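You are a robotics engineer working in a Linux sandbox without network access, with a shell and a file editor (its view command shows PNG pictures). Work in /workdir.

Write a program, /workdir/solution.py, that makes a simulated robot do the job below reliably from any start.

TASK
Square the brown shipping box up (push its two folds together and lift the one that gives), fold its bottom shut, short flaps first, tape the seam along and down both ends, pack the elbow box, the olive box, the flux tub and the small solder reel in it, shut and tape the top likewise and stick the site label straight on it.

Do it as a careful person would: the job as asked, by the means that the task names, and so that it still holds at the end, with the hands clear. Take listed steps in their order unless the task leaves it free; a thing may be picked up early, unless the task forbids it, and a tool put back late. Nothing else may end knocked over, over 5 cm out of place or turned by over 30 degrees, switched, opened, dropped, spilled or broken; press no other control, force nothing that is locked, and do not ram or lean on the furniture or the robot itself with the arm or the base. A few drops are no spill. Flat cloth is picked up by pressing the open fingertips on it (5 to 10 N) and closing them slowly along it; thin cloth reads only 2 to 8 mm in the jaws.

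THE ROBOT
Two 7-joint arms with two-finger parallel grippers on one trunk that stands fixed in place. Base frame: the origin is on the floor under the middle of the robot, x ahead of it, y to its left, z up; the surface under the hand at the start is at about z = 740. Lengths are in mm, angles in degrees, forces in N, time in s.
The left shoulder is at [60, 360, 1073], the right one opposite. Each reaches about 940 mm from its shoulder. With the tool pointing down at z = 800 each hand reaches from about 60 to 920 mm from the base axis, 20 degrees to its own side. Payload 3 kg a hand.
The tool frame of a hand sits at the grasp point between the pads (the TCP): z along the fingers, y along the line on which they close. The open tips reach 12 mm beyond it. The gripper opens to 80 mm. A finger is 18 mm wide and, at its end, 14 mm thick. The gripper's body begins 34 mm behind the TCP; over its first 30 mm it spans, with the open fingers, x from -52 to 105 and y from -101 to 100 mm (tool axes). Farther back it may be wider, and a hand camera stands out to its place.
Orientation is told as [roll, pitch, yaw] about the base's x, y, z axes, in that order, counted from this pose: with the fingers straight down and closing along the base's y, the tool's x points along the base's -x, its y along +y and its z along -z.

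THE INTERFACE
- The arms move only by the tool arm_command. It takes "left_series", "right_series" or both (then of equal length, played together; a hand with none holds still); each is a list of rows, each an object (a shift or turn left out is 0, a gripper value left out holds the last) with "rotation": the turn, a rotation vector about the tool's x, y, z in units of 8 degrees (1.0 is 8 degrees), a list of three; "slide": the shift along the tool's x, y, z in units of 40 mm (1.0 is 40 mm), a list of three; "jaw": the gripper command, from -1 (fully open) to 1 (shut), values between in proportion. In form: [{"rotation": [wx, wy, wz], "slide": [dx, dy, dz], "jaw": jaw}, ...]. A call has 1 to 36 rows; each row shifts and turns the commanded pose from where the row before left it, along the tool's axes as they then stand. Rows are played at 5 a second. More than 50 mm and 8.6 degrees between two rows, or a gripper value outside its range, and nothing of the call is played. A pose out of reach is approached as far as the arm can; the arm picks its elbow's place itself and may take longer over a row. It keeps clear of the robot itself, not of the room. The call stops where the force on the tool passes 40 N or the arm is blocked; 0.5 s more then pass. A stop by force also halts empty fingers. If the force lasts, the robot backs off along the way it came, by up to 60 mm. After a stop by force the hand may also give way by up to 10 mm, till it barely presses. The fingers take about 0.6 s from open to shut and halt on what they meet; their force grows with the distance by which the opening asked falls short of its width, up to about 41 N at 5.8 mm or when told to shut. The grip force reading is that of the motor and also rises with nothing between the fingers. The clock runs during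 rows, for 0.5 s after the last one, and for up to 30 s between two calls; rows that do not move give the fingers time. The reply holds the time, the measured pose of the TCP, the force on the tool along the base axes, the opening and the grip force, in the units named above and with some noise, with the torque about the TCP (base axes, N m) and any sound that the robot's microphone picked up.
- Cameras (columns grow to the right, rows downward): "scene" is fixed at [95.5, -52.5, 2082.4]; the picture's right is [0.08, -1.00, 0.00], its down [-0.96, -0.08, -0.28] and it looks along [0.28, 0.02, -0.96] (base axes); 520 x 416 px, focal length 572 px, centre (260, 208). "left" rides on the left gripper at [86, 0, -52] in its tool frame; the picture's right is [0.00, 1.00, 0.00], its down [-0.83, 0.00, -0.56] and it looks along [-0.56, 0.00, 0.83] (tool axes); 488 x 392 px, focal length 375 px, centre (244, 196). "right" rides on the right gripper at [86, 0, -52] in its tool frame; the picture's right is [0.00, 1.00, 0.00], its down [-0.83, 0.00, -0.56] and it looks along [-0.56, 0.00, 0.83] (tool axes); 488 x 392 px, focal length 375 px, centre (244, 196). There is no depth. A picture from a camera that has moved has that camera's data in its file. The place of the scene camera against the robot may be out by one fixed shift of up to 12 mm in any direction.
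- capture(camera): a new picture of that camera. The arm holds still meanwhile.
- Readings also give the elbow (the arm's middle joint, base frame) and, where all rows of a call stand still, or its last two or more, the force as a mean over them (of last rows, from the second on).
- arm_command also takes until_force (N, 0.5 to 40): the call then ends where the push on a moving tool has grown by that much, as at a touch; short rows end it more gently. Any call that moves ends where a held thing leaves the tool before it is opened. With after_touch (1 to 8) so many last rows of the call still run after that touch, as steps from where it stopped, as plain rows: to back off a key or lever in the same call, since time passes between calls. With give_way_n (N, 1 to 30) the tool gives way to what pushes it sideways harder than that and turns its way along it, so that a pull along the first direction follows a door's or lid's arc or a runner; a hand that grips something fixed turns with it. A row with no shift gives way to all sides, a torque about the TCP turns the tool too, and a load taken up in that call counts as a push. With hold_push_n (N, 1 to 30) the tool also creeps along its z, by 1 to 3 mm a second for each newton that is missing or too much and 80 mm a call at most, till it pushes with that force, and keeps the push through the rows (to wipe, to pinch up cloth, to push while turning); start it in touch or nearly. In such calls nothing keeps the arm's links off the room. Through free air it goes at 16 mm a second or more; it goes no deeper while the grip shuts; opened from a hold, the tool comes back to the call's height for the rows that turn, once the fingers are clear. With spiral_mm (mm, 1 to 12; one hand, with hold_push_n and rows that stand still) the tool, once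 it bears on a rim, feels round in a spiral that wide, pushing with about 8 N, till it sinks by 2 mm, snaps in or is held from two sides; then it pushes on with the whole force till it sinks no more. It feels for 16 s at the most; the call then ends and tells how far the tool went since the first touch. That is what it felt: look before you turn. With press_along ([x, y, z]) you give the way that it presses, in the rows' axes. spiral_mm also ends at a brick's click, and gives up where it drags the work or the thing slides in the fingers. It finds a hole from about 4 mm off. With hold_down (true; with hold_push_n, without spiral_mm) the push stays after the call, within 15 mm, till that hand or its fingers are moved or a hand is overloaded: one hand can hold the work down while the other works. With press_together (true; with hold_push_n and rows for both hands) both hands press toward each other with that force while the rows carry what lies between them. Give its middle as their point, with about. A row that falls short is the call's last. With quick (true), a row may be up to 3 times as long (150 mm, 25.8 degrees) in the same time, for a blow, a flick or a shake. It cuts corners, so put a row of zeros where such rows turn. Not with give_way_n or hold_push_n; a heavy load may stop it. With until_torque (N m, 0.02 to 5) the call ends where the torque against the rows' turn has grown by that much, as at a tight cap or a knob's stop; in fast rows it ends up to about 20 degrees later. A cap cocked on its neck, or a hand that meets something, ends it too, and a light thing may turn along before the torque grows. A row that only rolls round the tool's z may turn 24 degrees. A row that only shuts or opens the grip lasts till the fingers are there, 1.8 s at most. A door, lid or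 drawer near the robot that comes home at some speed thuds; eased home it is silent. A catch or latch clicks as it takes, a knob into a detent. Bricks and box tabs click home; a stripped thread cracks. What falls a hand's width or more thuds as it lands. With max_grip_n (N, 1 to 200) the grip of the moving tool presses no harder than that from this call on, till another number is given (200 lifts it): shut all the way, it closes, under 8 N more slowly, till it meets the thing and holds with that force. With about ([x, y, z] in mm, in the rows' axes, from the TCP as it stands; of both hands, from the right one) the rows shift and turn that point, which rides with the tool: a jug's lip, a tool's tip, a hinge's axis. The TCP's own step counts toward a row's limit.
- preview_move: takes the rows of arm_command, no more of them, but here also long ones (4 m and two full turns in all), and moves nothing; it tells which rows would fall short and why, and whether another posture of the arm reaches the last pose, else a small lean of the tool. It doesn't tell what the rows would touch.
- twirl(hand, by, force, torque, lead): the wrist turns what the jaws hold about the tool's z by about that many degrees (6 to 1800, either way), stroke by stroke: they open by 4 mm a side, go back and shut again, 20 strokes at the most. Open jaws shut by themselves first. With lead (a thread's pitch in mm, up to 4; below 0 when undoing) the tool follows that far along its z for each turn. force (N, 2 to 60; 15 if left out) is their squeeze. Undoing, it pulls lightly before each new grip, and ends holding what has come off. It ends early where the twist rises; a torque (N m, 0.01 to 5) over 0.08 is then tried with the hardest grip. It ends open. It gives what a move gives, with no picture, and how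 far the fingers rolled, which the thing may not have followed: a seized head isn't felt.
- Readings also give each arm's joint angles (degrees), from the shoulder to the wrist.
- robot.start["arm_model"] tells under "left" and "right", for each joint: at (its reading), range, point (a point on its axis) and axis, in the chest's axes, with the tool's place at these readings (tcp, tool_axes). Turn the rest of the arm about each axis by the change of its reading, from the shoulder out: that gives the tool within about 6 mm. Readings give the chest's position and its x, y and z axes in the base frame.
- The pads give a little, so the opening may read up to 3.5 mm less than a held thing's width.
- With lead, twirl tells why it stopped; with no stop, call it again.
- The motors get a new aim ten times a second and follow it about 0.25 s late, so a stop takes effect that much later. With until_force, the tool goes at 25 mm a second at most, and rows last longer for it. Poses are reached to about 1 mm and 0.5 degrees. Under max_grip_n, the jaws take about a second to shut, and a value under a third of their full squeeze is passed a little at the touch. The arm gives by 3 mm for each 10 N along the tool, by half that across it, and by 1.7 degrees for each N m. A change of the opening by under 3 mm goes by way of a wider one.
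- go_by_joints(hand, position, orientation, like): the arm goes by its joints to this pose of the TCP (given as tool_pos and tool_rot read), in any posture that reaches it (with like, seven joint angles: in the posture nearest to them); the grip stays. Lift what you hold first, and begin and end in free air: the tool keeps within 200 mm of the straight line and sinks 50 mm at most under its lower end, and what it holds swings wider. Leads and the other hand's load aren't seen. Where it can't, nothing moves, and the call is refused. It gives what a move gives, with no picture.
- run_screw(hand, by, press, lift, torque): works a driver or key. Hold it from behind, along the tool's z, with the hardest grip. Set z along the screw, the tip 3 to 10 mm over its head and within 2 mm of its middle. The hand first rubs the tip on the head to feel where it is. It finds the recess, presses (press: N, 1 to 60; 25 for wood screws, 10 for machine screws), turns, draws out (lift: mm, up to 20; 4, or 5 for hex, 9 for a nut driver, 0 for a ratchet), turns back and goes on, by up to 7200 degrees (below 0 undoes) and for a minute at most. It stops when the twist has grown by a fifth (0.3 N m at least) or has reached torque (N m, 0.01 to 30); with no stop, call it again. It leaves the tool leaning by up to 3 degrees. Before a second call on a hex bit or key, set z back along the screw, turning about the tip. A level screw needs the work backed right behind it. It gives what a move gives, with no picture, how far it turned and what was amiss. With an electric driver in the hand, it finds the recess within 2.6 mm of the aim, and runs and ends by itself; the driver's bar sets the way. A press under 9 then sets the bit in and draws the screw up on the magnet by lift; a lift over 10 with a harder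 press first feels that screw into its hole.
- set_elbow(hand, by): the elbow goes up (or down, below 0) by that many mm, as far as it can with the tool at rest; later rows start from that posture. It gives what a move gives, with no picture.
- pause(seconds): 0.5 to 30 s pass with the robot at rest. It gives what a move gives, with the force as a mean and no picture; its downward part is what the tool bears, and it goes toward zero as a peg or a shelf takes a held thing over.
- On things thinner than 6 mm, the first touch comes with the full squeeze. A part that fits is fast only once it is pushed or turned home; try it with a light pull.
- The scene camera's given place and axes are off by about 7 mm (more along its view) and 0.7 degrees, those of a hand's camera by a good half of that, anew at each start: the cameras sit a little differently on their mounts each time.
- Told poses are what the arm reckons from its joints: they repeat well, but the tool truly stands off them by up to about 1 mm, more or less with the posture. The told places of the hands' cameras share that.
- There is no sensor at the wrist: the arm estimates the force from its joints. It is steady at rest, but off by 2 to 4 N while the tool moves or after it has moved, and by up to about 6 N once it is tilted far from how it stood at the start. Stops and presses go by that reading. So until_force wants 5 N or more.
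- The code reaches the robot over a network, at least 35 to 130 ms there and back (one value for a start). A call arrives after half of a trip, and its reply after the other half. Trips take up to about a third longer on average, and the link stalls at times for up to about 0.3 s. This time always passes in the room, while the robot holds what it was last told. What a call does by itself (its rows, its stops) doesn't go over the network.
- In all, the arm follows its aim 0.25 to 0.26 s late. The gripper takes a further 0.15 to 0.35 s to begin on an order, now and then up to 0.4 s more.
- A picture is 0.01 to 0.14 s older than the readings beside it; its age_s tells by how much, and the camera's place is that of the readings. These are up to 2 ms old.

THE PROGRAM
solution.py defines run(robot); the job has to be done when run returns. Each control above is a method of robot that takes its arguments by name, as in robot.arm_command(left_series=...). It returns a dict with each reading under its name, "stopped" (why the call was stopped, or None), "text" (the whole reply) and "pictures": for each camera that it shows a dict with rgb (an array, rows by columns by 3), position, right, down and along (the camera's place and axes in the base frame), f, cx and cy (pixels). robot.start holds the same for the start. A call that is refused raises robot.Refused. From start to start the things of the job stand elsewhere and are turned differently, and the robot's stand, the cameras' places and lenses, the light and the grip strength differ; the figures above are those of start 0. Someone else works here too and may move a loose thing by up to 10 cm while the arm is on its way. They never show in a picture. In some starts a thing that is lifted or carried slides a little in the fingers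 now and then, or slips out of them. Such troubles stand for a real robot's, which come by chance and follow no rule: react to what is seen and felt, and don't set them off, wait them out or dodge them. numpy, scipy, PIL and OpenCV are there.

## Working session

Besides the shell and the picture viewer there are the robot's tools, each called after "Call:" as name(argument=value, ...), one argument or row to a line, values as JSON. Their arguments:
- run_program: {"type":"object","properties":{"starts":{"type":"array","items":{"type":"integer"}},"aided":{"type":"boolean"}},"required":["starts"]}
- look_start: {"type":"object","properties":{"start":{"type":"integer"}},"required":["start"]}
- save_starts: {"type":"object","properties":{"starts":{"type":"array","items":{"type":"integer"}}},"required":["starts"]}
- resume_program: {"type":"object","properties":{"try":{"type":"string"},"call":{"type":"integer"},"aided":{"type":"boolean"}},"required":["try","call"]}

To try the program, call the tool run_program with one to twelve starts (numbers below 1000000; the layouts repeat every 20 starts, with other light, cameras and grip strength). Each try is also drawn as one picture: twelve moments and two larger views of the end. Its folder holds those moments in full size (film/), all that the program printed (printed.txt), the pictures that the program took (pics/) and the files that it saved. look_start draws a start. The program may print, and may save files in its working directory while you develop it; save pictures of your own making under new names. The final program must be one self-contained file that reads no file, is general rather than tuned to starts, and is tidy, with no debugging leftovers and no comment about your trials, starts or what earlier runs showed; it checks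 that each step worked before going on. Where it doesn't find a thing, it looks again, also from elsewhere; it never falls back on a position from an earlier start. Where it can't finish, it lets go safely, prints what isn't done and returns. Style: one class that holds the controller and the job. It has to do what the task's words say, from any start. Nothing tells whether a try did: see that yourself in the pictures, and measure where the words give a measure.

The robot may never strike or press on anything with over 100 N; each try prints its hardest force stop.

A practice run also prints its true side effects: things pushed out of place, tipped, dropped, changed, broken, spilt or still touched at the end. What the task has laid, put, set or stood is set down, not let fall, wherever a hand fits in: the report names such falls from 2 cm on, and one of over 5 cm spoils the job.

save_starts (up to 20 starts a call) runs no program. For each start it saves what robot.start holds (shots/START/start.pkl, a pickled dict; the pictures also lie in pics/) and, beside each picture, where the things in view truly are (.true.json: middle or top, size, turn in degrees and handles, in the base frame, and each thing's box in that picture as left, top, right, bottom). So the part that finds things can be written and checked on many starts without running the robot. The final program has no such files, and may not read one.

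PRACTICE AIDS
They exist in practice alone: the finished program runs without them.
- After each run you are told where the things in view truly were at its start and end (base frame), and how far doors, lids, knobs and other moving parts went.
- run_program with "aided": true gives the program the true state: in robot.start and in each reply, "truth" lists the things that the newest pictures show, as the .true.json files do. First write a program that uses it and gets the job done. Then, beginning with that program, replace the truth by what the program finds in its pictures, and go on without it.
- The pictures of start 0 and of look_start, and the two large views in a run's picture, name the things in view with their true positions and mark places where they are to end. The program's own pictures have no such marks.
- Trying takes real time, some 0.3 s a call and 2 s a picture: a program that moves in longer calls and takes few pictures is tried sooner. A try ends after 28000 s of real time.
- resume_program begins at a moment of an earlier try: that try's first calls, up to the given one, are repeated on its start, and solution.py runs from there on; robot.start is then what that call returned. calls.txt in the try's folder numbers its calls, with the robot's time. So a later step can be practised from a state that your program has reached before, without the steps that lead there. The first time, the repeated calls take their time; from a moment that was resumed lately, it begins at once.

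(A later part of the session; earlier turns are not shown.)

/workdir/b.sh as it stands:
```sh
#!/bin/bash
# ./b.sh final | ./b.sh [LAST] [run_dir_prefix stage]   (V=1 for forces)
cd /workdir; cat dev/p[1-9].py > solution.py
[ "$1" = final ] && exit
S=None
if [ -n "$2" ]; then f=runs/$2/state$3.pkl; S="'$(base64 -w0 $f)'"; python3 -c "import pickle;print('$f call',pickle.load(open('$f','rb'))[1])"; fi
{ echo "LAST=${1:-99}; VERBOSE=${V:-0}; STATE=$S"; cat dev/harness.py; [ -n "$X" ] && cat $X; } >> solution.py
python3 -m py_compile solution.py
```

```bash
cd /workdir && cat dev/p3.py
```

```text
    # ---------------------------------------------------------------- taping

    def on_gun_handle(self, tipped, lift=0, reach=GUN_REACH):
        """The right hand on the handle of the gun, which is tipped up on its roller by an angle.

        The hand starts upright and leans to meet the gun, with which it is in line from GUN_IN_LINE on.
        """
        axes = turned(UP, self.gun[2])
        nose = vec(GUN_ROLLER[0] + ROLLER_RADIUS, GUN_GRIP[1], 0)
        grip = nose + turned((0, 1, 0), tipped) @ vec(-reach - ROLLER_RADIUS, 0, GUN_LEVEL - TABLE)
        lean = np.interp(tipped, (0, GUN_IN_LINE, 90), (0, 90 - GUN_IN_LINE, 0))
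        return (vec(self.gun[0], self.gun[1], TABLE + lift) + axes @ grip,
                axes @ turned((0, 1, 0), -lean) @ turned(UP, 180) @ FINGERS_DOWN)

    def holds_gun(self):
        return 17 < self.opening('right') < 38

    def grip_gun(self, squeeze):
        self.grip('right', 0, squeeze)
        if not 17 < self.opening('right') < 27:
            self.grip('right', 60)
            raise Trouble('the tape gun was missed')

    def carry_gun(self, goal):
        """Moves the lying gun to another place, just clear of the table."""
        def above(place, lift, ahead=0):
            axes = turned(UP, place[2])
            spot = axes @ vec(ahead - 65, GUN_GRIP[1], GUN_LEVEL + lift)
            return vec(place[0], place[1], 0) + spot, axes @ FINGERS_DOWN

        self.travel(right=above(self.gun, 70, 50), height=1000, gap=60)
        self.move(right=[above(self.gun, 40), above(self.gun, 0)], step=10)
        self.grip_gun(200)
        self.move(right=[above(self.gun, 4), above(goal, 4), above(goal, 0)], step=10)
        self.gun = goal
        self.grip('right', 60)
        self.move(right=[above(goal, 40), above(goal, 70, 50)], step=25)
        self.find_gun()

    def gun_lies_well(self, place, margin=0):
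        """Whether a place for the gun suits the arm that picks it up and leaves room for the work on the box."""
        grip = outline(np.array([GUN_GRIP]), place)[0]
        return (math.dist(grip, SHOULDER['right']) > NEAREST_GRIP + margin and -35 < place[2] < 12
                and all(depth_in(self.elbow_room, point) < -margin for point in outline(GUN_OUTLINE, place)))

    def ready_gun(self):
        """Finds the gun and, unless it lies well, carries it to the nearest free place that does."""
        self.find_gun()
        if self.gun_home is None:
            self.gun_home = self.gun
        if self.gun_lies_well(self.gun):
            return
        covered = outline(GUN_OUTLINE, self.gun)

        def cost(place):
            points = [(x, y, TABLE) for x, y in outline(GUN_OUTLINE, place) if depth_in(covered, (x, y)) < -30]
            table = self.sample(self.view['colours']['table'], np.reshape(points, (-1, 3)))
            return math.hypot(*(place - self.gun_home)[:2] * (2, 1)) + 40 * np.sum(table < 0)

        places = [vec(self.gun_home[0] + dx, self.gun_home[1] + dy, np.clip(self.gun_home[2], -25, 5))
                  for dx in (-20, 0, 20, 40) for dy in range(0, -200, -10)]
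        places = [place for place in places if self.gun_lies_well(place, 10)]
        if not places:
            raise Trouble('there is no room for the tape gun')
        self.carry_gun(min(places, key=cost))

    def take_gun(self):
        """Tips the gun up in a loose grip till it is in line with the fingers, grips it hard and measures it."""
        self.ready_gun()
        self.reach('right', self.on_gun_handle(0, 260, GUN_REACH - 70), ELBOW_WIDE)
        self.move(right=[self.on_gun_handle(0, 70, GUN_REACH - 70)], gap=60)
        if not self.still_there('right', LYING_GUN, self.gun):
            raise Trouble('the tape gun has been moved')
        self.move(right=[self.on_gun_handle(0)], step=20)
        self.grip_gun(15)
        self.move(right=[self.on_gun_handle(angle) for angle in np.linspace(0, GUN_IN_LINE, 15)], pressing=True)
        self.grip('right', 0)
        self.roller_in_tool, self.release = vec(0, 0, GUN_REACH), self.put_gun_back
        upright = shifted(self.on_gun_handle(90), -110 * box_frame(self.gun, 0)[2])
        self.move(right=[self.on_gun_handle(GUN_IN_LINE, 15), shifted(upright, UP * 12)], step=25)
        if self.attempt(right=[shifted(upright, -UP * 20)], step=2, until_force=6):
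            raise Trouble('the tape gun did not touch the table')
        reach = self.pose('right')[0][2] - TABLE - ROLLER_RADIUS
        self.move(right=[shifted(upright, UP * 60)], step=20)
        self.sight_gun(reach)

    def sight_gun(self, reach=None):
        """Measures by the red core of its roll how the gun sits in the fingers.

        The first time, its reach from the fingers to the roller's axis has to be given.
        """
        view = self.look('right')
        position, axes = self.pose('right')
        self.handle_width = self.opening('right')
        mask = cv2.morphologyEx((view['colours']['red'] > 0).astype(np.uint8), cv2.MORPH_CLOSE, np.ones((3, 3)))
        for border in cv2.findContours(mask, cv2.RETR_EXTERNAL, cv2.CHAIN_APPROX_NONE)[0]:
            left, top, width, height = cv2.boundingRect(border)
            if 95 < width < 190 and 20 < height < 110 and 60 < left < 190 and top > 0:
                break
        else:
            raise Trouble('the tape gun sits askew in the fingers')
        middle, size, _ = cv2.fitEllipse(border)
        eye = (view['position'] - position) @ axes
        ray = view['axes'] @ np.append(middle - view['middle'], view['focal']) @ axes / max(size)
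        core_to_roller = vec(*GUN_ROLLER) - GUN_CORE
        if reach is not None:
            self.core_size = (reach - core_to_roller[0] - eye[2]) / ray[2]
        core = eye + ray * self.core_size
        core[1] = GUN_GRIP[1] - GUN_CORE[1]
        self.gun_in_tool = turned((0, 1, 0), math.degrees(math.atan2(core[0] - GUN_CORE[2], core[2]))) @ GUN_HANGING
        self.roller_in_tool = core + self.gun_in_tool @ core_to_roller

    def put_gun_back(self):
        """Stands the gun on its roller where it came from and lays it down in a loose grip."""
        if not self.holds_gun():
            return
        reach = self.roller_in_tool[2]
        self.travel(right=self.on_gun_handle(GUN_IN_LINE, 25, reach), height=1100)
        self.attempt(right=[self.on_gun_handle(GUN_IN_LINE, -3, reach)], step=4, until_force=6)
        self.grip('right', 0, 15)
        self.move(right=[self.on_gun_handle(angle, 0, reach) for angle in np.linspace(GUN_IN_LINE - 3, 0, 18)])
        self.grip('right', 60)
        self.release = None
        self.move(right=[self.on_gun_handle(0, 70, reach - 70)], step=25)

    def on_roller(self, top, along, height, lean=0, across=0):
        """The right hand that puts the axis of the gun's roller at a place by the box's top."""
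        middle, u, v = box_frame(self.box, top)
        nose, back = u * sind(lean) - UP * cosd(lean), -u * cosd(lean) - UP * sind(lean)
        axes = np.column_stack([nose, back, np.cross(nose, back)]) @ self.gun_in_tool.T
        return touching(middle + u * along + UP * height + v * across, axes, self.roller_in_tool)

    def on_seam(self, top, height, back=0):
        """The open left hand with a finger on each long flap, leaning away from where the tape starts."""
        middle, u, v = box_frame(self.box, top + height)
        along = (u * cosd(125) + v * sind(125)) * sind(47) - UP * cosd(47)
        return touching(middle + u * (40 - back / 3) - v * back, tool_axes(along, UP), (-9, 0, 12))

    def on_left_end(self, top, height):
        """The open left hand on the top at its left end, a finger on each side of the tape."""
        middle, u, _ = box_frame(self.box, top + height)
        return touching(middle - u * 85, tool_axes(u * sind(30) - UP * cosd(30), -u), (9, 0, 12))

    def roll(self, top, *places, **options):
        self.move(right=[self.on_roller(top, *place) for place in places], **options)

    def roller_lift(self):
        """How far the arm has given way upwards at the roller."""
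        (position, axes), (aim, aimed_axes) = self.pose('right'), self.aim['right']
        return (position - aim + (axes - aimed_axes) @ self.roller_in_tool)[2]

    def prised(self):
        """The angle by which the gun has tilted in the fingers, as told by how far it has prised them open."""
        return max(self.opening('right') - self.handle_width, 0) / GAP_PER_DEGREE

    def roller_place(self, top, side):
        """Where the roller truly is, along the seam and in height, while it bears on the wall at one side."""
        middle, u, v = box_frame(self.box, top)
        position, axes = self.pose('right')
        tilt = abs(side) * PADS_GIVE + self.prised()
        roller = position + turned(v, -side * tilt) @ axes @ self.roller_in_tool - middle
        return roller @ u, roller[2]

    def bear_on_wall(self, top, side, height, push):
        """Goes to a height on an end wall while pushing so much deeper, and tells whether tape was laid.

        The fingers cannot hold much against the gun's long lever. On the left wall the hand leans to make up
        for what they yield; on the right wall the gun lies level, and a weak grip jabs it so that its mass helps.
        """
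        middle, u, v = box_frame(self.box, top)
        along, now = self.roller_place(top, side)
        if side * along < ROLLER_ON_WALL - 25:
            raise Trouble('the box gives way to the tape gun')
        position, axes = self.aim['right']
        nose, roller = axes @ self.gun_in_tool[:, 0], middle + u * along + UP * now
        lean = END_LEAN if side > 0 else max(3, self.prised() - 6)
        turn = turned(v, math.degrees(math.atan2(nose @ u, -nose[2])) - lean)
        goal = roller + turn @ (position - roller) + UP * (height - now) - side * push * u, turn @ axes
        if side > 0 and (self.readings['right_finger_force'] < WEAK_GRIP or self.prised() > 2):
            self.move(right=[shifted(goal, u * out) for out in (18, 18, 18, -6, 0)], pressing=True)
        else:
            self.move(right=[goal], step=4, pressing=True)
        return 'rip' in self.heard()

    def stick_on_wall(self, top, side, height, push):
        """Pushes the roller deeper step by step, and tells whether the tape was heard to stick."""
        while self.prised() < MOST_PRISED:
            if self.bear_on_wall(top, side, height, push):
                return True
        return False

    def sight_seam(self, top):
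        """Corrects the place of the box by its seam, which shows as a dark line in one picture with the gun."""
        self.sight_gun()
        middle, u, v = box_frame(self.box, top - 1)
        pivot = middle - u * 66

        def darkness(line):
            across, turn = line
            points = pivot + v * across + np.outer(np.arange(-45, 46, 3), turned(UP, turn) @ u)
            on, *beside = (self.sample(self.view['brightness'], points + v * aside) for aside in (0, -3, 3))
            return np.clip(np.min(beside, 0) - on, -0.3, 0.3).mean()

        lines = [(across, turn) for across in np.arange(-24, 24, 0.5) for turn in np.arange(-6, 6, 0.5)]
        across, turn = max(lines, key=darkness)
        if darkness((across, turn)) > 0.03:
            self.box = np.append((pivot + v * across + turned(UP, turn) @ u * 66)[:2], self.box[2] + turn)

    def start_tape(self, top):
        """Presses the tape on the left wall and rolls it up onto the top, while the left hand holds the flaps shut."""
        wall = -ROLLER_ON_WALL
        self.roll(top, (wall - 15, 0, 3), (wall - 10, -TAIL, 3), step=25)
        self.roll(top, (wall + 8, -TAIL, 3), step=4, pressing=True)
        if not self.stick_on_wall(top, -1, -TAIL, 6):
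            raise Trouble('the tape does not stick')
        self.bear_on_wall(top, -1, -28, 5)
        self.stick_on_wall(top, -1, -6, 4)
        wall = max(wall, self.roller_place(top, -1)[0])
        self.roll(top, (wall + 4, -5), (wall + 4, 30), step=8, pressing=True)
        landing = wall + 30 + GUN_REACH * sind(self.prised())
        self.roll(top, (landing, 30), (landing, 24), step=8, pressing=True)
        for height in range(21, 0, -3):
            self.roll(top, (landing, height), step=3, pressing=True)
            if self.roller_lift() > 3:
                break
        else:
            raise Trouble('the tape gun did not get onto the top')
        self.roller_in_tool[2] += self.roller_place(top, 0)[1] - ROLLER_RADIUS - 0.5

    def tape_seam(self, top):
        """Rolls along the seam with the handle about above the roller, so that the push does not tilt the gun."""
        self.roll(top, (-60, 8, -5), (0, 7.5, -10), (60, 7, -15), step=10, pressing=True)
        if 'rip' not in self.heard():
            raise Trouble('no tape was laid along the seam')
        behind = 60 - self.roller_place(top, -1)[0]
        self.roll(top, (102 + behind, 6, -18), step=10, pressing=True)

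    def end_tape(self, top):
        """Rolls the tape over the right edge and down the wall, and cuts it by raising the gun's handle."""
        wall = ROLLER_ON_WALL
        self.roll(top, (HALF_U + 6, 7, -18), (wall + 6, 11, -18), step=4, pressing=True)
        self.roll(top, (wall + 10, 10, -40), (wall + 10, 2, END_LEAN), step=10, turn=4)
        self.stick_on_wall(top, 1, -9, 3)
        self.bear_on_wall(top, 1, -28, 1)
        self.stick_on_wall(top, 1, -TAIL, 2)
        wall = self.roller_place(top, 1)[0]
        self.roll(top, (wall - 8, -TAIL, -41), step=6, turn=3, pressing=True)
        self.roll(top, (wall + 65, -TAIL, -37), step=10, pressing=True)

    def run_tape(self, top):
        """Rolls the tape up the left wall, along the seam and down the right wall, and cuts it there."""
        ready = self.on_roller(top, 350, 110, 0, 25)
        self.move(right=[(np.append((self.pose('right')[0][:2] + ready[0][:2]) / 2, 1230), self.aim['right'][1]), ready])
        self.travel(left=self.on_seam(top, 70, 110), height=top + 130, gap=80)
        self.swing('left', self.on_seam(top, 70, 110), like=ELBOW_BACK)
        self.move([self.on_seam(top, 45, 110)])
        self.release = lambda: self.break_off_taping(top)
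        self.roll(top, (220, 85, -20, 25), (-ROLLER_ON_WALL - 25, 85, -20, 25), (-ROLLER_ON_WALL - 25, 40))
        self.move([self.on_seam(top, 70, 60), self.on_seam(top, 70)], step=30)
        self.move([self.on_seam(top, 20), self.on_seam(top, -8)], step=10)
        self.sight_seam(top)
        self.start_tape(top)
        self.move([self.on_seam(top, 25), self.on_seam(top, 25, 110)], step=20)
        self.tape_seam(top)
        self.move([self.on_seam(top, 60, 150), shifted(self.on_left_end(top, 60), vec(-100, 60, 0)),
                   self.on_left_end(top, 30), self.on_left_end(top, 10)])
        self.move([self.on_left_end(top, -5.5)], step=2)
        self.end_tape(top)
        self.roll(top, (ROLLER_ON_WALL + 120, 20, -20))
        self.release = self.put_gun_back
        self.move([self.on_left_end(top, 40)], step=20)
        self.go_home('left')

    def break_off_taping(self, top):
        """Takes the gun off the box while that is still held, then the left hand, and puts the gun back."""
        side = np.sign(self.roller_place(top, 0)[0])
        _, u, v = box_frame(self.box, top)
        if self.roller_place(top, 0)[1] < 5:
            self.withdraw(8, right=u * side * 30)
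        self.withdraw(right=UP * max(40 - self.roller_place(top, 0)[1], 0))
        if self.pose('left')[0][2] < top + 50:
            self.withdraw(left=UP * (top + 80 - self.pose('left')[0][2]))
            self.withdraw(left=-v * 110 - u * 40)
        along = self.roller_place(top, 0)[0]
        self.attempt(right=[self.on_roller(top, min(along, 220), 85, -20, 25), self.on_roller(top, 220, 85, -20, 25),
                            self.on_roller(top, 300, 85, -10)])
        self.release = self.put_gun_back
        self.put_gun_back()

    def tape_holds(self, top):
        """Looks from both ends whether the tape runs along the whole seam and down both walls."""
        middle, u, v = box_frame(self.box, top)
        seam = [middle + u * along for along in range(-105, 106, 15)]
        along_seam, down_walls = [], []
        self.go_home('right')
        for hand, side in zip(HANDS, (-1, 1)):
            axes = tool_axes(-UP * cosd(12) - side * u * sind(12), side * u)
            self.travel(**{hand: touching(middle + side * u * 300 + UP * 200, axes, CAMERA_IN_TOOL)}, gap=80)
            view = self.look(hand)
            points = np.array(seam + [middle + side * u * HALF_U - UP * depth for depth in (12, 22, 32)])
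            on, *beside = (self.sample(view['warmth'], points + v * across) for across in (0, -55, 55))
            taped = on - np.mean(beside, 0) > 0.25
            along_seam.append(taped[:len(seam)])
            down_walls.append(taped[len(seam):])
        self.go_home()
        return np.any(along_seam, 0).all() and np.all(down_walls)

    def tape(self, top, folded, shut):
        if self.find_box(folded, shut) and self.tape_holds(top):
            return
        self.take_gun()
        self.run_tape(top)
        self.put_gun_back()
        self.expect_box(shut, folded)
        if not self.tape_holds(top):
            raise Trouble('the tape does not run the whole way')

    def tape_bottom(self):
        self.tape(TOP_INVERTED, carton(2, (88, 52), (0, 0)), carton(2, (90, 90), (0, 0)))

    def tape_top(self):
        self.tape(TOP_UPRIGHT, carton(0, (90, 90), (88, 52)), carton(0, (90, 90), (90, 90)))

    def return_gun(self):
        """Brings the gun back to its own place, if it had to be moved to be picked up."""
        self.find_gun()
        if math.dist(self.gun[:2], self.gun_home[:2]) > 15 or abs(wrap(self.gun[2] - self.gun_home[2])) > 8:
            self.carry_gun(self.gun_home)
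        self.go_home()
```

```bash
cd /workdir && cat dev/p4.py dev/p5.py dev/p9.py dev/harness.py dev/ed.py dev/stats.sh
```

```text
    # ---------------------------------------------------------------- packing

    def spread_flaps(self):
        """Bends the long flaps outwards, to make way for the hand."""
        self.find_box(carton(0, (90, 90), (0, 0)), carton(0, (90, 90), (0, SPREAD)))
        self.travel(*self.on_long_flaps(RIM_UPRIGHT, 10, 50, True), gap=0)
        self.move_both([self.on_long_flaps(RIM_UPRIGHT, angle, 0, True) for angle in (10, 0, -15, -30, -45)], step=15)
        self.pause(5)
        self.move_both([self.on_long_flaps(RIM_UPRIGHT, 0, 0, True), self.on_long_flaps(RIM_UPRIGHT, 0, 60, True)],
                       step=20)

    def grasp(self, name, offset):
        """The pose and opening for taking an item that leave the hand most room, and the width gripped."""
        length, width, height = ITEMS[name][:3]
        place = self.items[name]
        obstacles = self.obstacles(but=name)
        obstacles.append((outline(block([-120, 120], [-HALF_U, HALF_U], [0]), self.box), RIM_UPRIGHT + FLAP))
        options = []
        for turn in range(0, 360, 15 if length == width else 90 if length < 60 else 180):
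            yaw = wrap(place[2] + turn + 90) - 90
            across = width if turn % 180 == 0 else length
            for depth in (21, 16, 12):
                top = vec(place[0], place[1], TRAY_FLOOR + height)
                pose = touching(top, turned(UP, yaw) @ FINGERS_DOWN, (offset, 0, 12 - depth))
                room = self.clearance(pose, across + 20, obstacles)
                merit = min(room, 10) + depth / 3 - abs(yaw + 70) / 100 - 20 * (not -235 < yaw < 50)
                options.append((merit, len(options), pose, across))
        return max(options)[2:]

    @staticmethod
    def over_item(pose, lift):
        """The left hand above its grasp; close to the shoulder it leans outwards, which the elbow needs."""
        outwards = np.append(pose[0][:2] - SHOULDER['left'], 0)
        distance = np.linalg.norm(outwards)
        lean = np.clip((370 - distance) / 5, 0, 16) * min(lift / 50, 1)
        return pose[0] + UP * lift, turned(np.cross(UP, outwards / distance), lean) @ pose[1]

    def pick(self, name, offset):
        """Takes an item with its middle so far from the fingers' line, and returns the pose and the width gripped."""
        for _ in range(3):
            self.find_item(name)
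            pose, width = self.grasp(name, offset)
            self.travel(left=self.over_item(pose, 110), height=1000, gap=80)
            if self.still_there('left', item_top(name), self.items[name]):
                break
        self.move([self.over_item(pose, 35)], step=25, gap=width + 20)
        if not self.attempt([pose], step=5, until_force=8):
            raise Trouble(f'the fingers came down on the {name}')
        self.grip('left', 0, 30)
        if abs(self.opening('left') - width) > 6:
            self.grip('left', width + 20)
            raise Trouble(f'the {name} was missed')
        self.release = lambda: self.put_item_back(pose, width)
        self.move([self.over_item(pose, 50)], step=20)
        return pose, width

    def put_item_back(self, pose, width):
        if self.opening('left') > width - 10:
            self.travel(left=self.over_item(pose, 50), height=pose[0][2] + 205)
            self.attempt([shifted(pose, -UP * 3)], step=4, until_force=6)
            self.grip('left', width + 20)
            self.move([self.over_item(pose, 50)], step=20)

    def pack(self, name):
        if name not in self.items:
            return
        across, base = ITEMS[name][4:]
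        self.go_home()
        self.find_box(carton(0, (90, 90), (0, SPREAD)))
        self.go_home('right')
        hand_across = across if base else np.clip(across, -26, 26)
        pose, width = self.pick(name, -abs(across - hand_across))
        level = TABLE + CARD + (ITEMS[base][2] if base else 0)
        middle, _, v = box_frame(self.box, pose[0][2] + level - TRAY_FLOOR)
        goal = middle + v * hand_across, tool_axes(-UP, -v * np.sign(across))
        self.travel(left=shifted(goal, UP * (RIM_UPRIGHT + FLAP + 15 - level)), height=pose[0][2] + 205)
        self.raise_elbow('left', 1280)
        self.move([shifted(goal, UP * 25)], step=20)
        if self.attempt([shifted(goal, -UP * 10)], step=2, until_force=6):
            raise Trouble(f'the {name} found nothing to stand on')
        if self.pose('left')[0][2] > goal[0][2] + 18:
            raise Trouble(f'the {name} did not get down into the box')
        self.grip('left', width + 18)
        self.release = None
        del self.items[name]
        self.move([shifted(goal, UP * 60), shifted(goal, UP * (RIM_UPRIGHT + FLAP - level))], step=30)

    def fold_top(self):
        shapes = [carton(0, (90, 90), flaps) for flaps in ((0, SPREAD), (88, 0), (88, 52))]
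        self.go_home()
        if self.find_box(*shapes) < 2:
            self.fold_flaps(RIM_UPRIGHT, SPREAD)
            self.expect_box(*shapes[::-1])

    # ---------------------------------------------------------------- labelling

    def on_label(self, back, up):
        """The right hand, one finger above the other, at the end of the label that juts out of the feeder."""
        middle, u, v = box_frame(self.label, LABEL_LEVEL + up)
        return touching(middle + v * (17 - LABEL_LENGTH / 2 - back),
                        tool_axes(v * cosd(35) - UP * sind(35), -u), (0, 0, 12))

    def laying_label(self, slope, tilt, free_length, back=0, up=0):
        """The right hand with the label, which slopes down to where its far end belongs on the near flap."""
        middle, u, v = box_frame(self.box, TOP_UPRIGHT + 2 + up)
        far_end = middle + v * LABEL_ACROSS + u * (LABEL_LENGTH / 2 + 5 - back)
        return touching(far_end + free_length * (UP * sind(slope) - u * cosd(slope)),
                        tool_axes(u * cosd(tilt) - UP * sind(tilt), v), (0, 0, 12))

    def stick_label(self):
        """Peels the label off the feeder and lays it on the near flap, far end first."""
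        self.go_home()
        self.find_box(carton(0, (90, 90), (90, 90)))
        self.go_home('right')
        self.find_label()
        self.travel(left=(vec(*HOME['left']) + (-50, 180, 0), FINGERS_DOWN))
        self.travel(right=(vec(520, -100, 1100), FINGERS_DOWN), gap=30)
        self.swing('right', (vec(520, -50, 1080), self.on_label(0, 0)[1]), like=REACHING_AHEAD)
        self.move(right=[self.on_label(40, 150), self.on_label(40, 30)], step=30)
        self.move(right=[self.on_label(25, 2), self.on_label(0, 2), self.on_label(-2, 11)], step=8)
        self.grip('right', 0)
        self.move(right=[self.on_label(0, 30), self.on_label(5, 60), self.on_label(20, 110)], step=5)
        self.travel(right=self.laying_label(44, 35, 97, up=25), height=980)
        arc = ((44, 35, 97), (36, 40, 96), (28, 45, 95), (20, 50, 95), (13, 54, 94), (8, 56, 93))
        self.move(right=[self.laying_label(*stage) for stage in arc], step=3, turn=2)
        self.move(right=[self.laying_label(*arc[-1], -4, 4)], step=4, gap=12)
        self.pause(0.5)
        self.move(right=[self.laying_label(*arc[-1], *away) for away in ((10, 8), (25, 15), (45, 40))], step=4)
        self.press_label(self.check_label())

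    def check_label(self):
        middle, _, v = box_frame(self.box, TOP_UPRIGHT)
        expected = middle + v * LABEL_ACROSS
        self.travel(right=self.viewpoint('right', expected, 330), gap=42)
        place, match = self.fit(self.look('right'), label_sheet(TOP_UPRIGHT), (*expected[:2], self.box[2] + 90))
        if match < 0.5:
            raise Trouble('the label is not on the box')
        return place - (0, 0, 90)

    def press_label(self, place):
        """Presses the label down with both fingertips, spot by spot."""
        middle, u, v = box_frame(place, TOP_UPRIGHT + 12)
        axes = tool_axes(-UP, -v)
        self.travel(right=(middle + UP * 12, axes), gap=42)
        self.attempt(right=[(middle - UP * 8, axes)], step=2, until_force=6)
        middle[2] = self.pose('right')[0][2]
        for across in (0, -24, 24):
            spots = [middle + v * across + u * along for along in (21, 7, -7, -21)]
            self.move(right=[(middle + UP * 6, axes)] + [(spot + UP * height, axes) for spot in spots
                                                         for height in (6, 3, 1, -1, -3, -5, -5, -5, 6, 6)], step=25)
        self.move(right=[shifted(self.aim['right'], UP * 60)])
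        self.check_label()

    # ---------------------------------------------------------------- the job

    def steps(self):
        return [('find the things', self.survey),
                ('square the box up', self.square_up),
                ('turn its bottom up', lambda: self.quarter_turn(1, self.work_place)),
                ('fold its bottom shut', self.fold_bottom),
                ('tape its bottom', self.tape_bottom),
                ('turn it on its side', lambda: self.quarter_turn(2, self.lying_place)),
                ('turn it upright', lambda: self.quarter_turn(3, self.work_place)),
                ('spread its flaps', self.spread_flaps),
                *((f'pack the {name}', lambda name=name: self.pack(name)) for name in ITEMS),
                ('fold its top shut', self.fold_top),
                ('tape its top', self.tape_top),
                ('stick the label on', self.stick_label),
                ('return the tape gun', self.return_gun)]

    def succeeds(self, action):
        try:
            action()
        except (Trouble, self.robot.Refused) as trouble:
            print(f'Trouble: {trouble}')
            return False
        return True

    def persist(self, step):
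        """Does a step, and after trouble lets go and begins it again, which starts with a new look."""
        for _ in range(ATTEMPTS):
            if self.succeeds(step):
                return True
            if not (self.succeeds(self.let_go) or self.succeeds(self.let_go)):
                break
        return False

    def work(self):
        steps = self.steps()
        for number, (_, step) in enumerate(steps):
            if not self.persist(step):
                print('Not done:', ', '.join(name for name, _ in steps[number:]))
                return
        print('The box is packed, taped and labelled.')


def run(robot):
    Packer(robot).work()

# ======== development harness ========
import pickle, base64, sys, traceback
np.set_printoptions(suppress=True, precision=1, linewidth=200)
class Counted:
    def __init__(s, r): s.r = r; s.n = 0; s.start = r.start; s.Refused = r.Refused
    def __getattr__(s, k):
        def f(**kw):
            s.n += 1; return getattr(s.r, k)(**kw)
        return f
class Dev(Packer):
    truth = {}
    def where(s): return [f'{f.name}:{f.lineno}' for f in traceback.extract_stack() if f.name not in ('where', 'roll', 'attempt', 'move', 'move_both', 'note', 'log')][-1]
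    def log(s, *a): print(f'[{s.robot.n} {s.where()}]', *a)
    def note(s, reply):
        super().note(reply)
        for l in reply['text'].splitlines():
            if (l.startswith('heard') and 'rip' not in l) or 'leant' in l or 'out of reach' in l: s.log(l[:260])
        if reply.get('stopped'): s.log('STOP', reply['stopped'].replace('the force on the tool changed by as much as was asked; the commanded pose now l', 'touch#').split('#')[0][:110], s.pose('left')[0], s.pose('right')[0])
        for h in HANDS:
            q = np.array(reply.get(h + '_joint angles', [0, 0, 0, 90, 0, 90, 0]))
            m = np.minimum(q - vec(-164, -99, -164, 6, -164, -33, -209), vec(164, 99, 164, 174, 164, 179, 119) - q).min()
            if m < 8 and np.abs(q - getattr(s, 'q' + h, 0)).max() > 8: s.log('LIMIT', h, q); setattr(s, 'q' + h, q)
        if 'out of reach' in reply['text'] or VERBOSE > 1: s.log(*[vec(*reply[h + k]).round().astype(int) for h in HANDS for k in ('_tool_pos', '_joint angles', '_elbow')])
        return reply
    def attempt(s, *a, **k):
        r = super().attempt(*a, **k)
        if k.get('pressing') and VERBOSE and 'tape' not in s.where() and 'wall' not in s.where(): s.log('F', s.force('left'), s.force('right'), s.opening('left'), s.opening('right'))
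        return r
    def swing(s, h, *a, **k):
        q = vec(*s.readings[h + '_joint angles']); super().swing(h, *a, **k); s.log('swing', h, q.round(), vec(*s.readings[h + '_joint angles']).round())
    def capture(s, hand):
        r = s.robot.capture(camera=hand); s.truth = {t['name'].replace('brown shipping ', ''): t for t in r.get('truth') or []}
        return r['pictures'][hand]
    def find(s, name, *a, **k):
        p = super().find(name, *a, **k); T = s.truth
        ang = ' '.join(''.join(w[0] for w in k.split()[1:]) + '=%.0f' % v['now'] for k, v in sorted(T.items()) if 'now' in v and abs(v['now']) > 0.6) if name == 'box' else ''
        t = T.get({'box': 'box inside', 'label': 'site label', 'tape gun': 'red tape gun'}.get(name, name), {})
        print(f'[{s.robot.n}] found', name, *p, *(['true', t.get('top', t.get('centre')), t.get('yaw'), ang] if t else [])); return p
    def sight_gun(s, reach=None):
        super().sight_gun(reach); s.log('gun reach', reach and round(reach, 1), s.roller_in_tool, 'grip', s.readings['right_finger_force'])
    def sight_seam(s, top):
        b = s.box; super().sight_seam(top); s.log('seam', s.box - b, 'true', s.truth.get('box inside', {}).get('top'), s.box)
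    def align_camera(s, h, *a):
        super().align_camera(h, *a); s.log('aligned', h, np.degrees(s.sight_error[h]).round(2))
    def still_there(s, hand, shape, place):
        r = super().still_there(hand, shape, place); t, c = s.agreement(s.view, shape, place); p = s.fit(s.view, shape, place)[0]
        s.log('still' if r else 'MOVED', 'match %.2f gain %.2f' % (t / max(c, 1), (s.agreement(s.view, shape, p)[0] - t) / max(c, 1)), p - place)
        return r
    def succeeds(s, action):
        try: action()
        except (Trouble, s.robot.Refused) as e:
            print('TROUBLE', f'[{s.robot.n}]', str(e)[:110], *[f'{f.name}:{f.lineno}' for f in traceback.extract_tb(e.__traceback__) if f.name not in ('<lambda>', 'move', 'move_both', 'attempt', 'roll')][1:]); return False
        return True
    def check_label(s):
        r = super().check_label(); s.log('label', r, s.box, s.truth.get('site label')); return r
    def roll(s, top, *places, **k):
        super().roll(top, *places, **k)
        position, axes = s.pose('right'); m, u, v = box_frame(s.box, top); q = position + axes @ s.roller_in_tool - m
        s.log('roller', vec(*places[-1]), vec(q @ u, q[2], q @ v), s.opening('right'), s.force('right'), s.force('left'), s.heard()[7:])
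    def bear_on_wall(s, top, side, *a):
        r = super().bear_on_wall(top, side, *a); s.log('   wall', a, vec(*s.roller_place(top, side)), 'pry %.1f' % s.prised(), s.force('right'), s.heard()[7:]); return r
    def work(s):
        steps = s.steps(); first = 0
        if STATE:
            first, s.robot.n, state = pickle.loads(base64.b64decode(STATE)); s.__dict__.update(state); s.release = None
        for i, (name, step) in list(enumerate(steps + [('end', None)]))[first:]:
            state = {k: v for k, v in s.__dict__.items() if k not in ('robot', 'readings', 'truth', 'view')}
            pickle.dump((i, s.robot.n, state), open(f'state{i}.pkl', 'wb'))
            if step is None or i > LAST: print('DONE'); break
            print(f'== {i} {name} (call {s.robot.n})')
            if not s.persist(step): print('GAVE UP', name); return
            if i == 0: print('box', s.box, 'gun', s.gun, 'label', s.label, 'work', s.work_place, 'mount', *s.mount_error.values())
import builtins
LOG = open('log.txt', 'w')
def print(*a):
    builtins.print(*a, file=LOG, flush=True)
    if str(a[0]).startswith(('TROUBLE', 'DONE', 'GAVE')): builtins.print(*a)
def run(robot):
    Dev(Counted(robot)).work()
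def sub(f, a, b):
    s = open(f).read(); assert s.count(a) == 1, (f, a, s.count(a)); open(f, 'w').write(s.replace(a, b))
def swap(f, first, after, new):
    s = open(f).read(); a = s.index(first); b = s.index(after, a + 1) if after else len(s); open(f, 'w').write(s[:a] + new + s[b:])
p1, p2, p3, p4, p5, p9 = (f'dev/p{i}.py' for i in (1, 2, 3, 4, 5, 9)); h = 'dev/harness.py'
#!/bin/bash
# wall-phase digest of a run
for f in "$@"; do echo "-- $f $(grep -m1 -o 'grip [0-9.]*' $f/log.txt)"; awk '/wall \(/{ n++; if ($0 ~ /rip|snap/) { sub(/.*wall \(/,"("); print "   n=" n, $0; n=0 } next } /snap|TROUBLE|STOP.*limit|leant|out of reach|LIMIT/ {print substr($0,1,150)} /start_tape.*rip/ {print "   landed rip"}' $f/log.txt | sed 's/  */ /g'; done
```

```bash
cd /workdir && cp -r dev dev_ctx10 && ./b.sh 4
```

```text
(no output)
```

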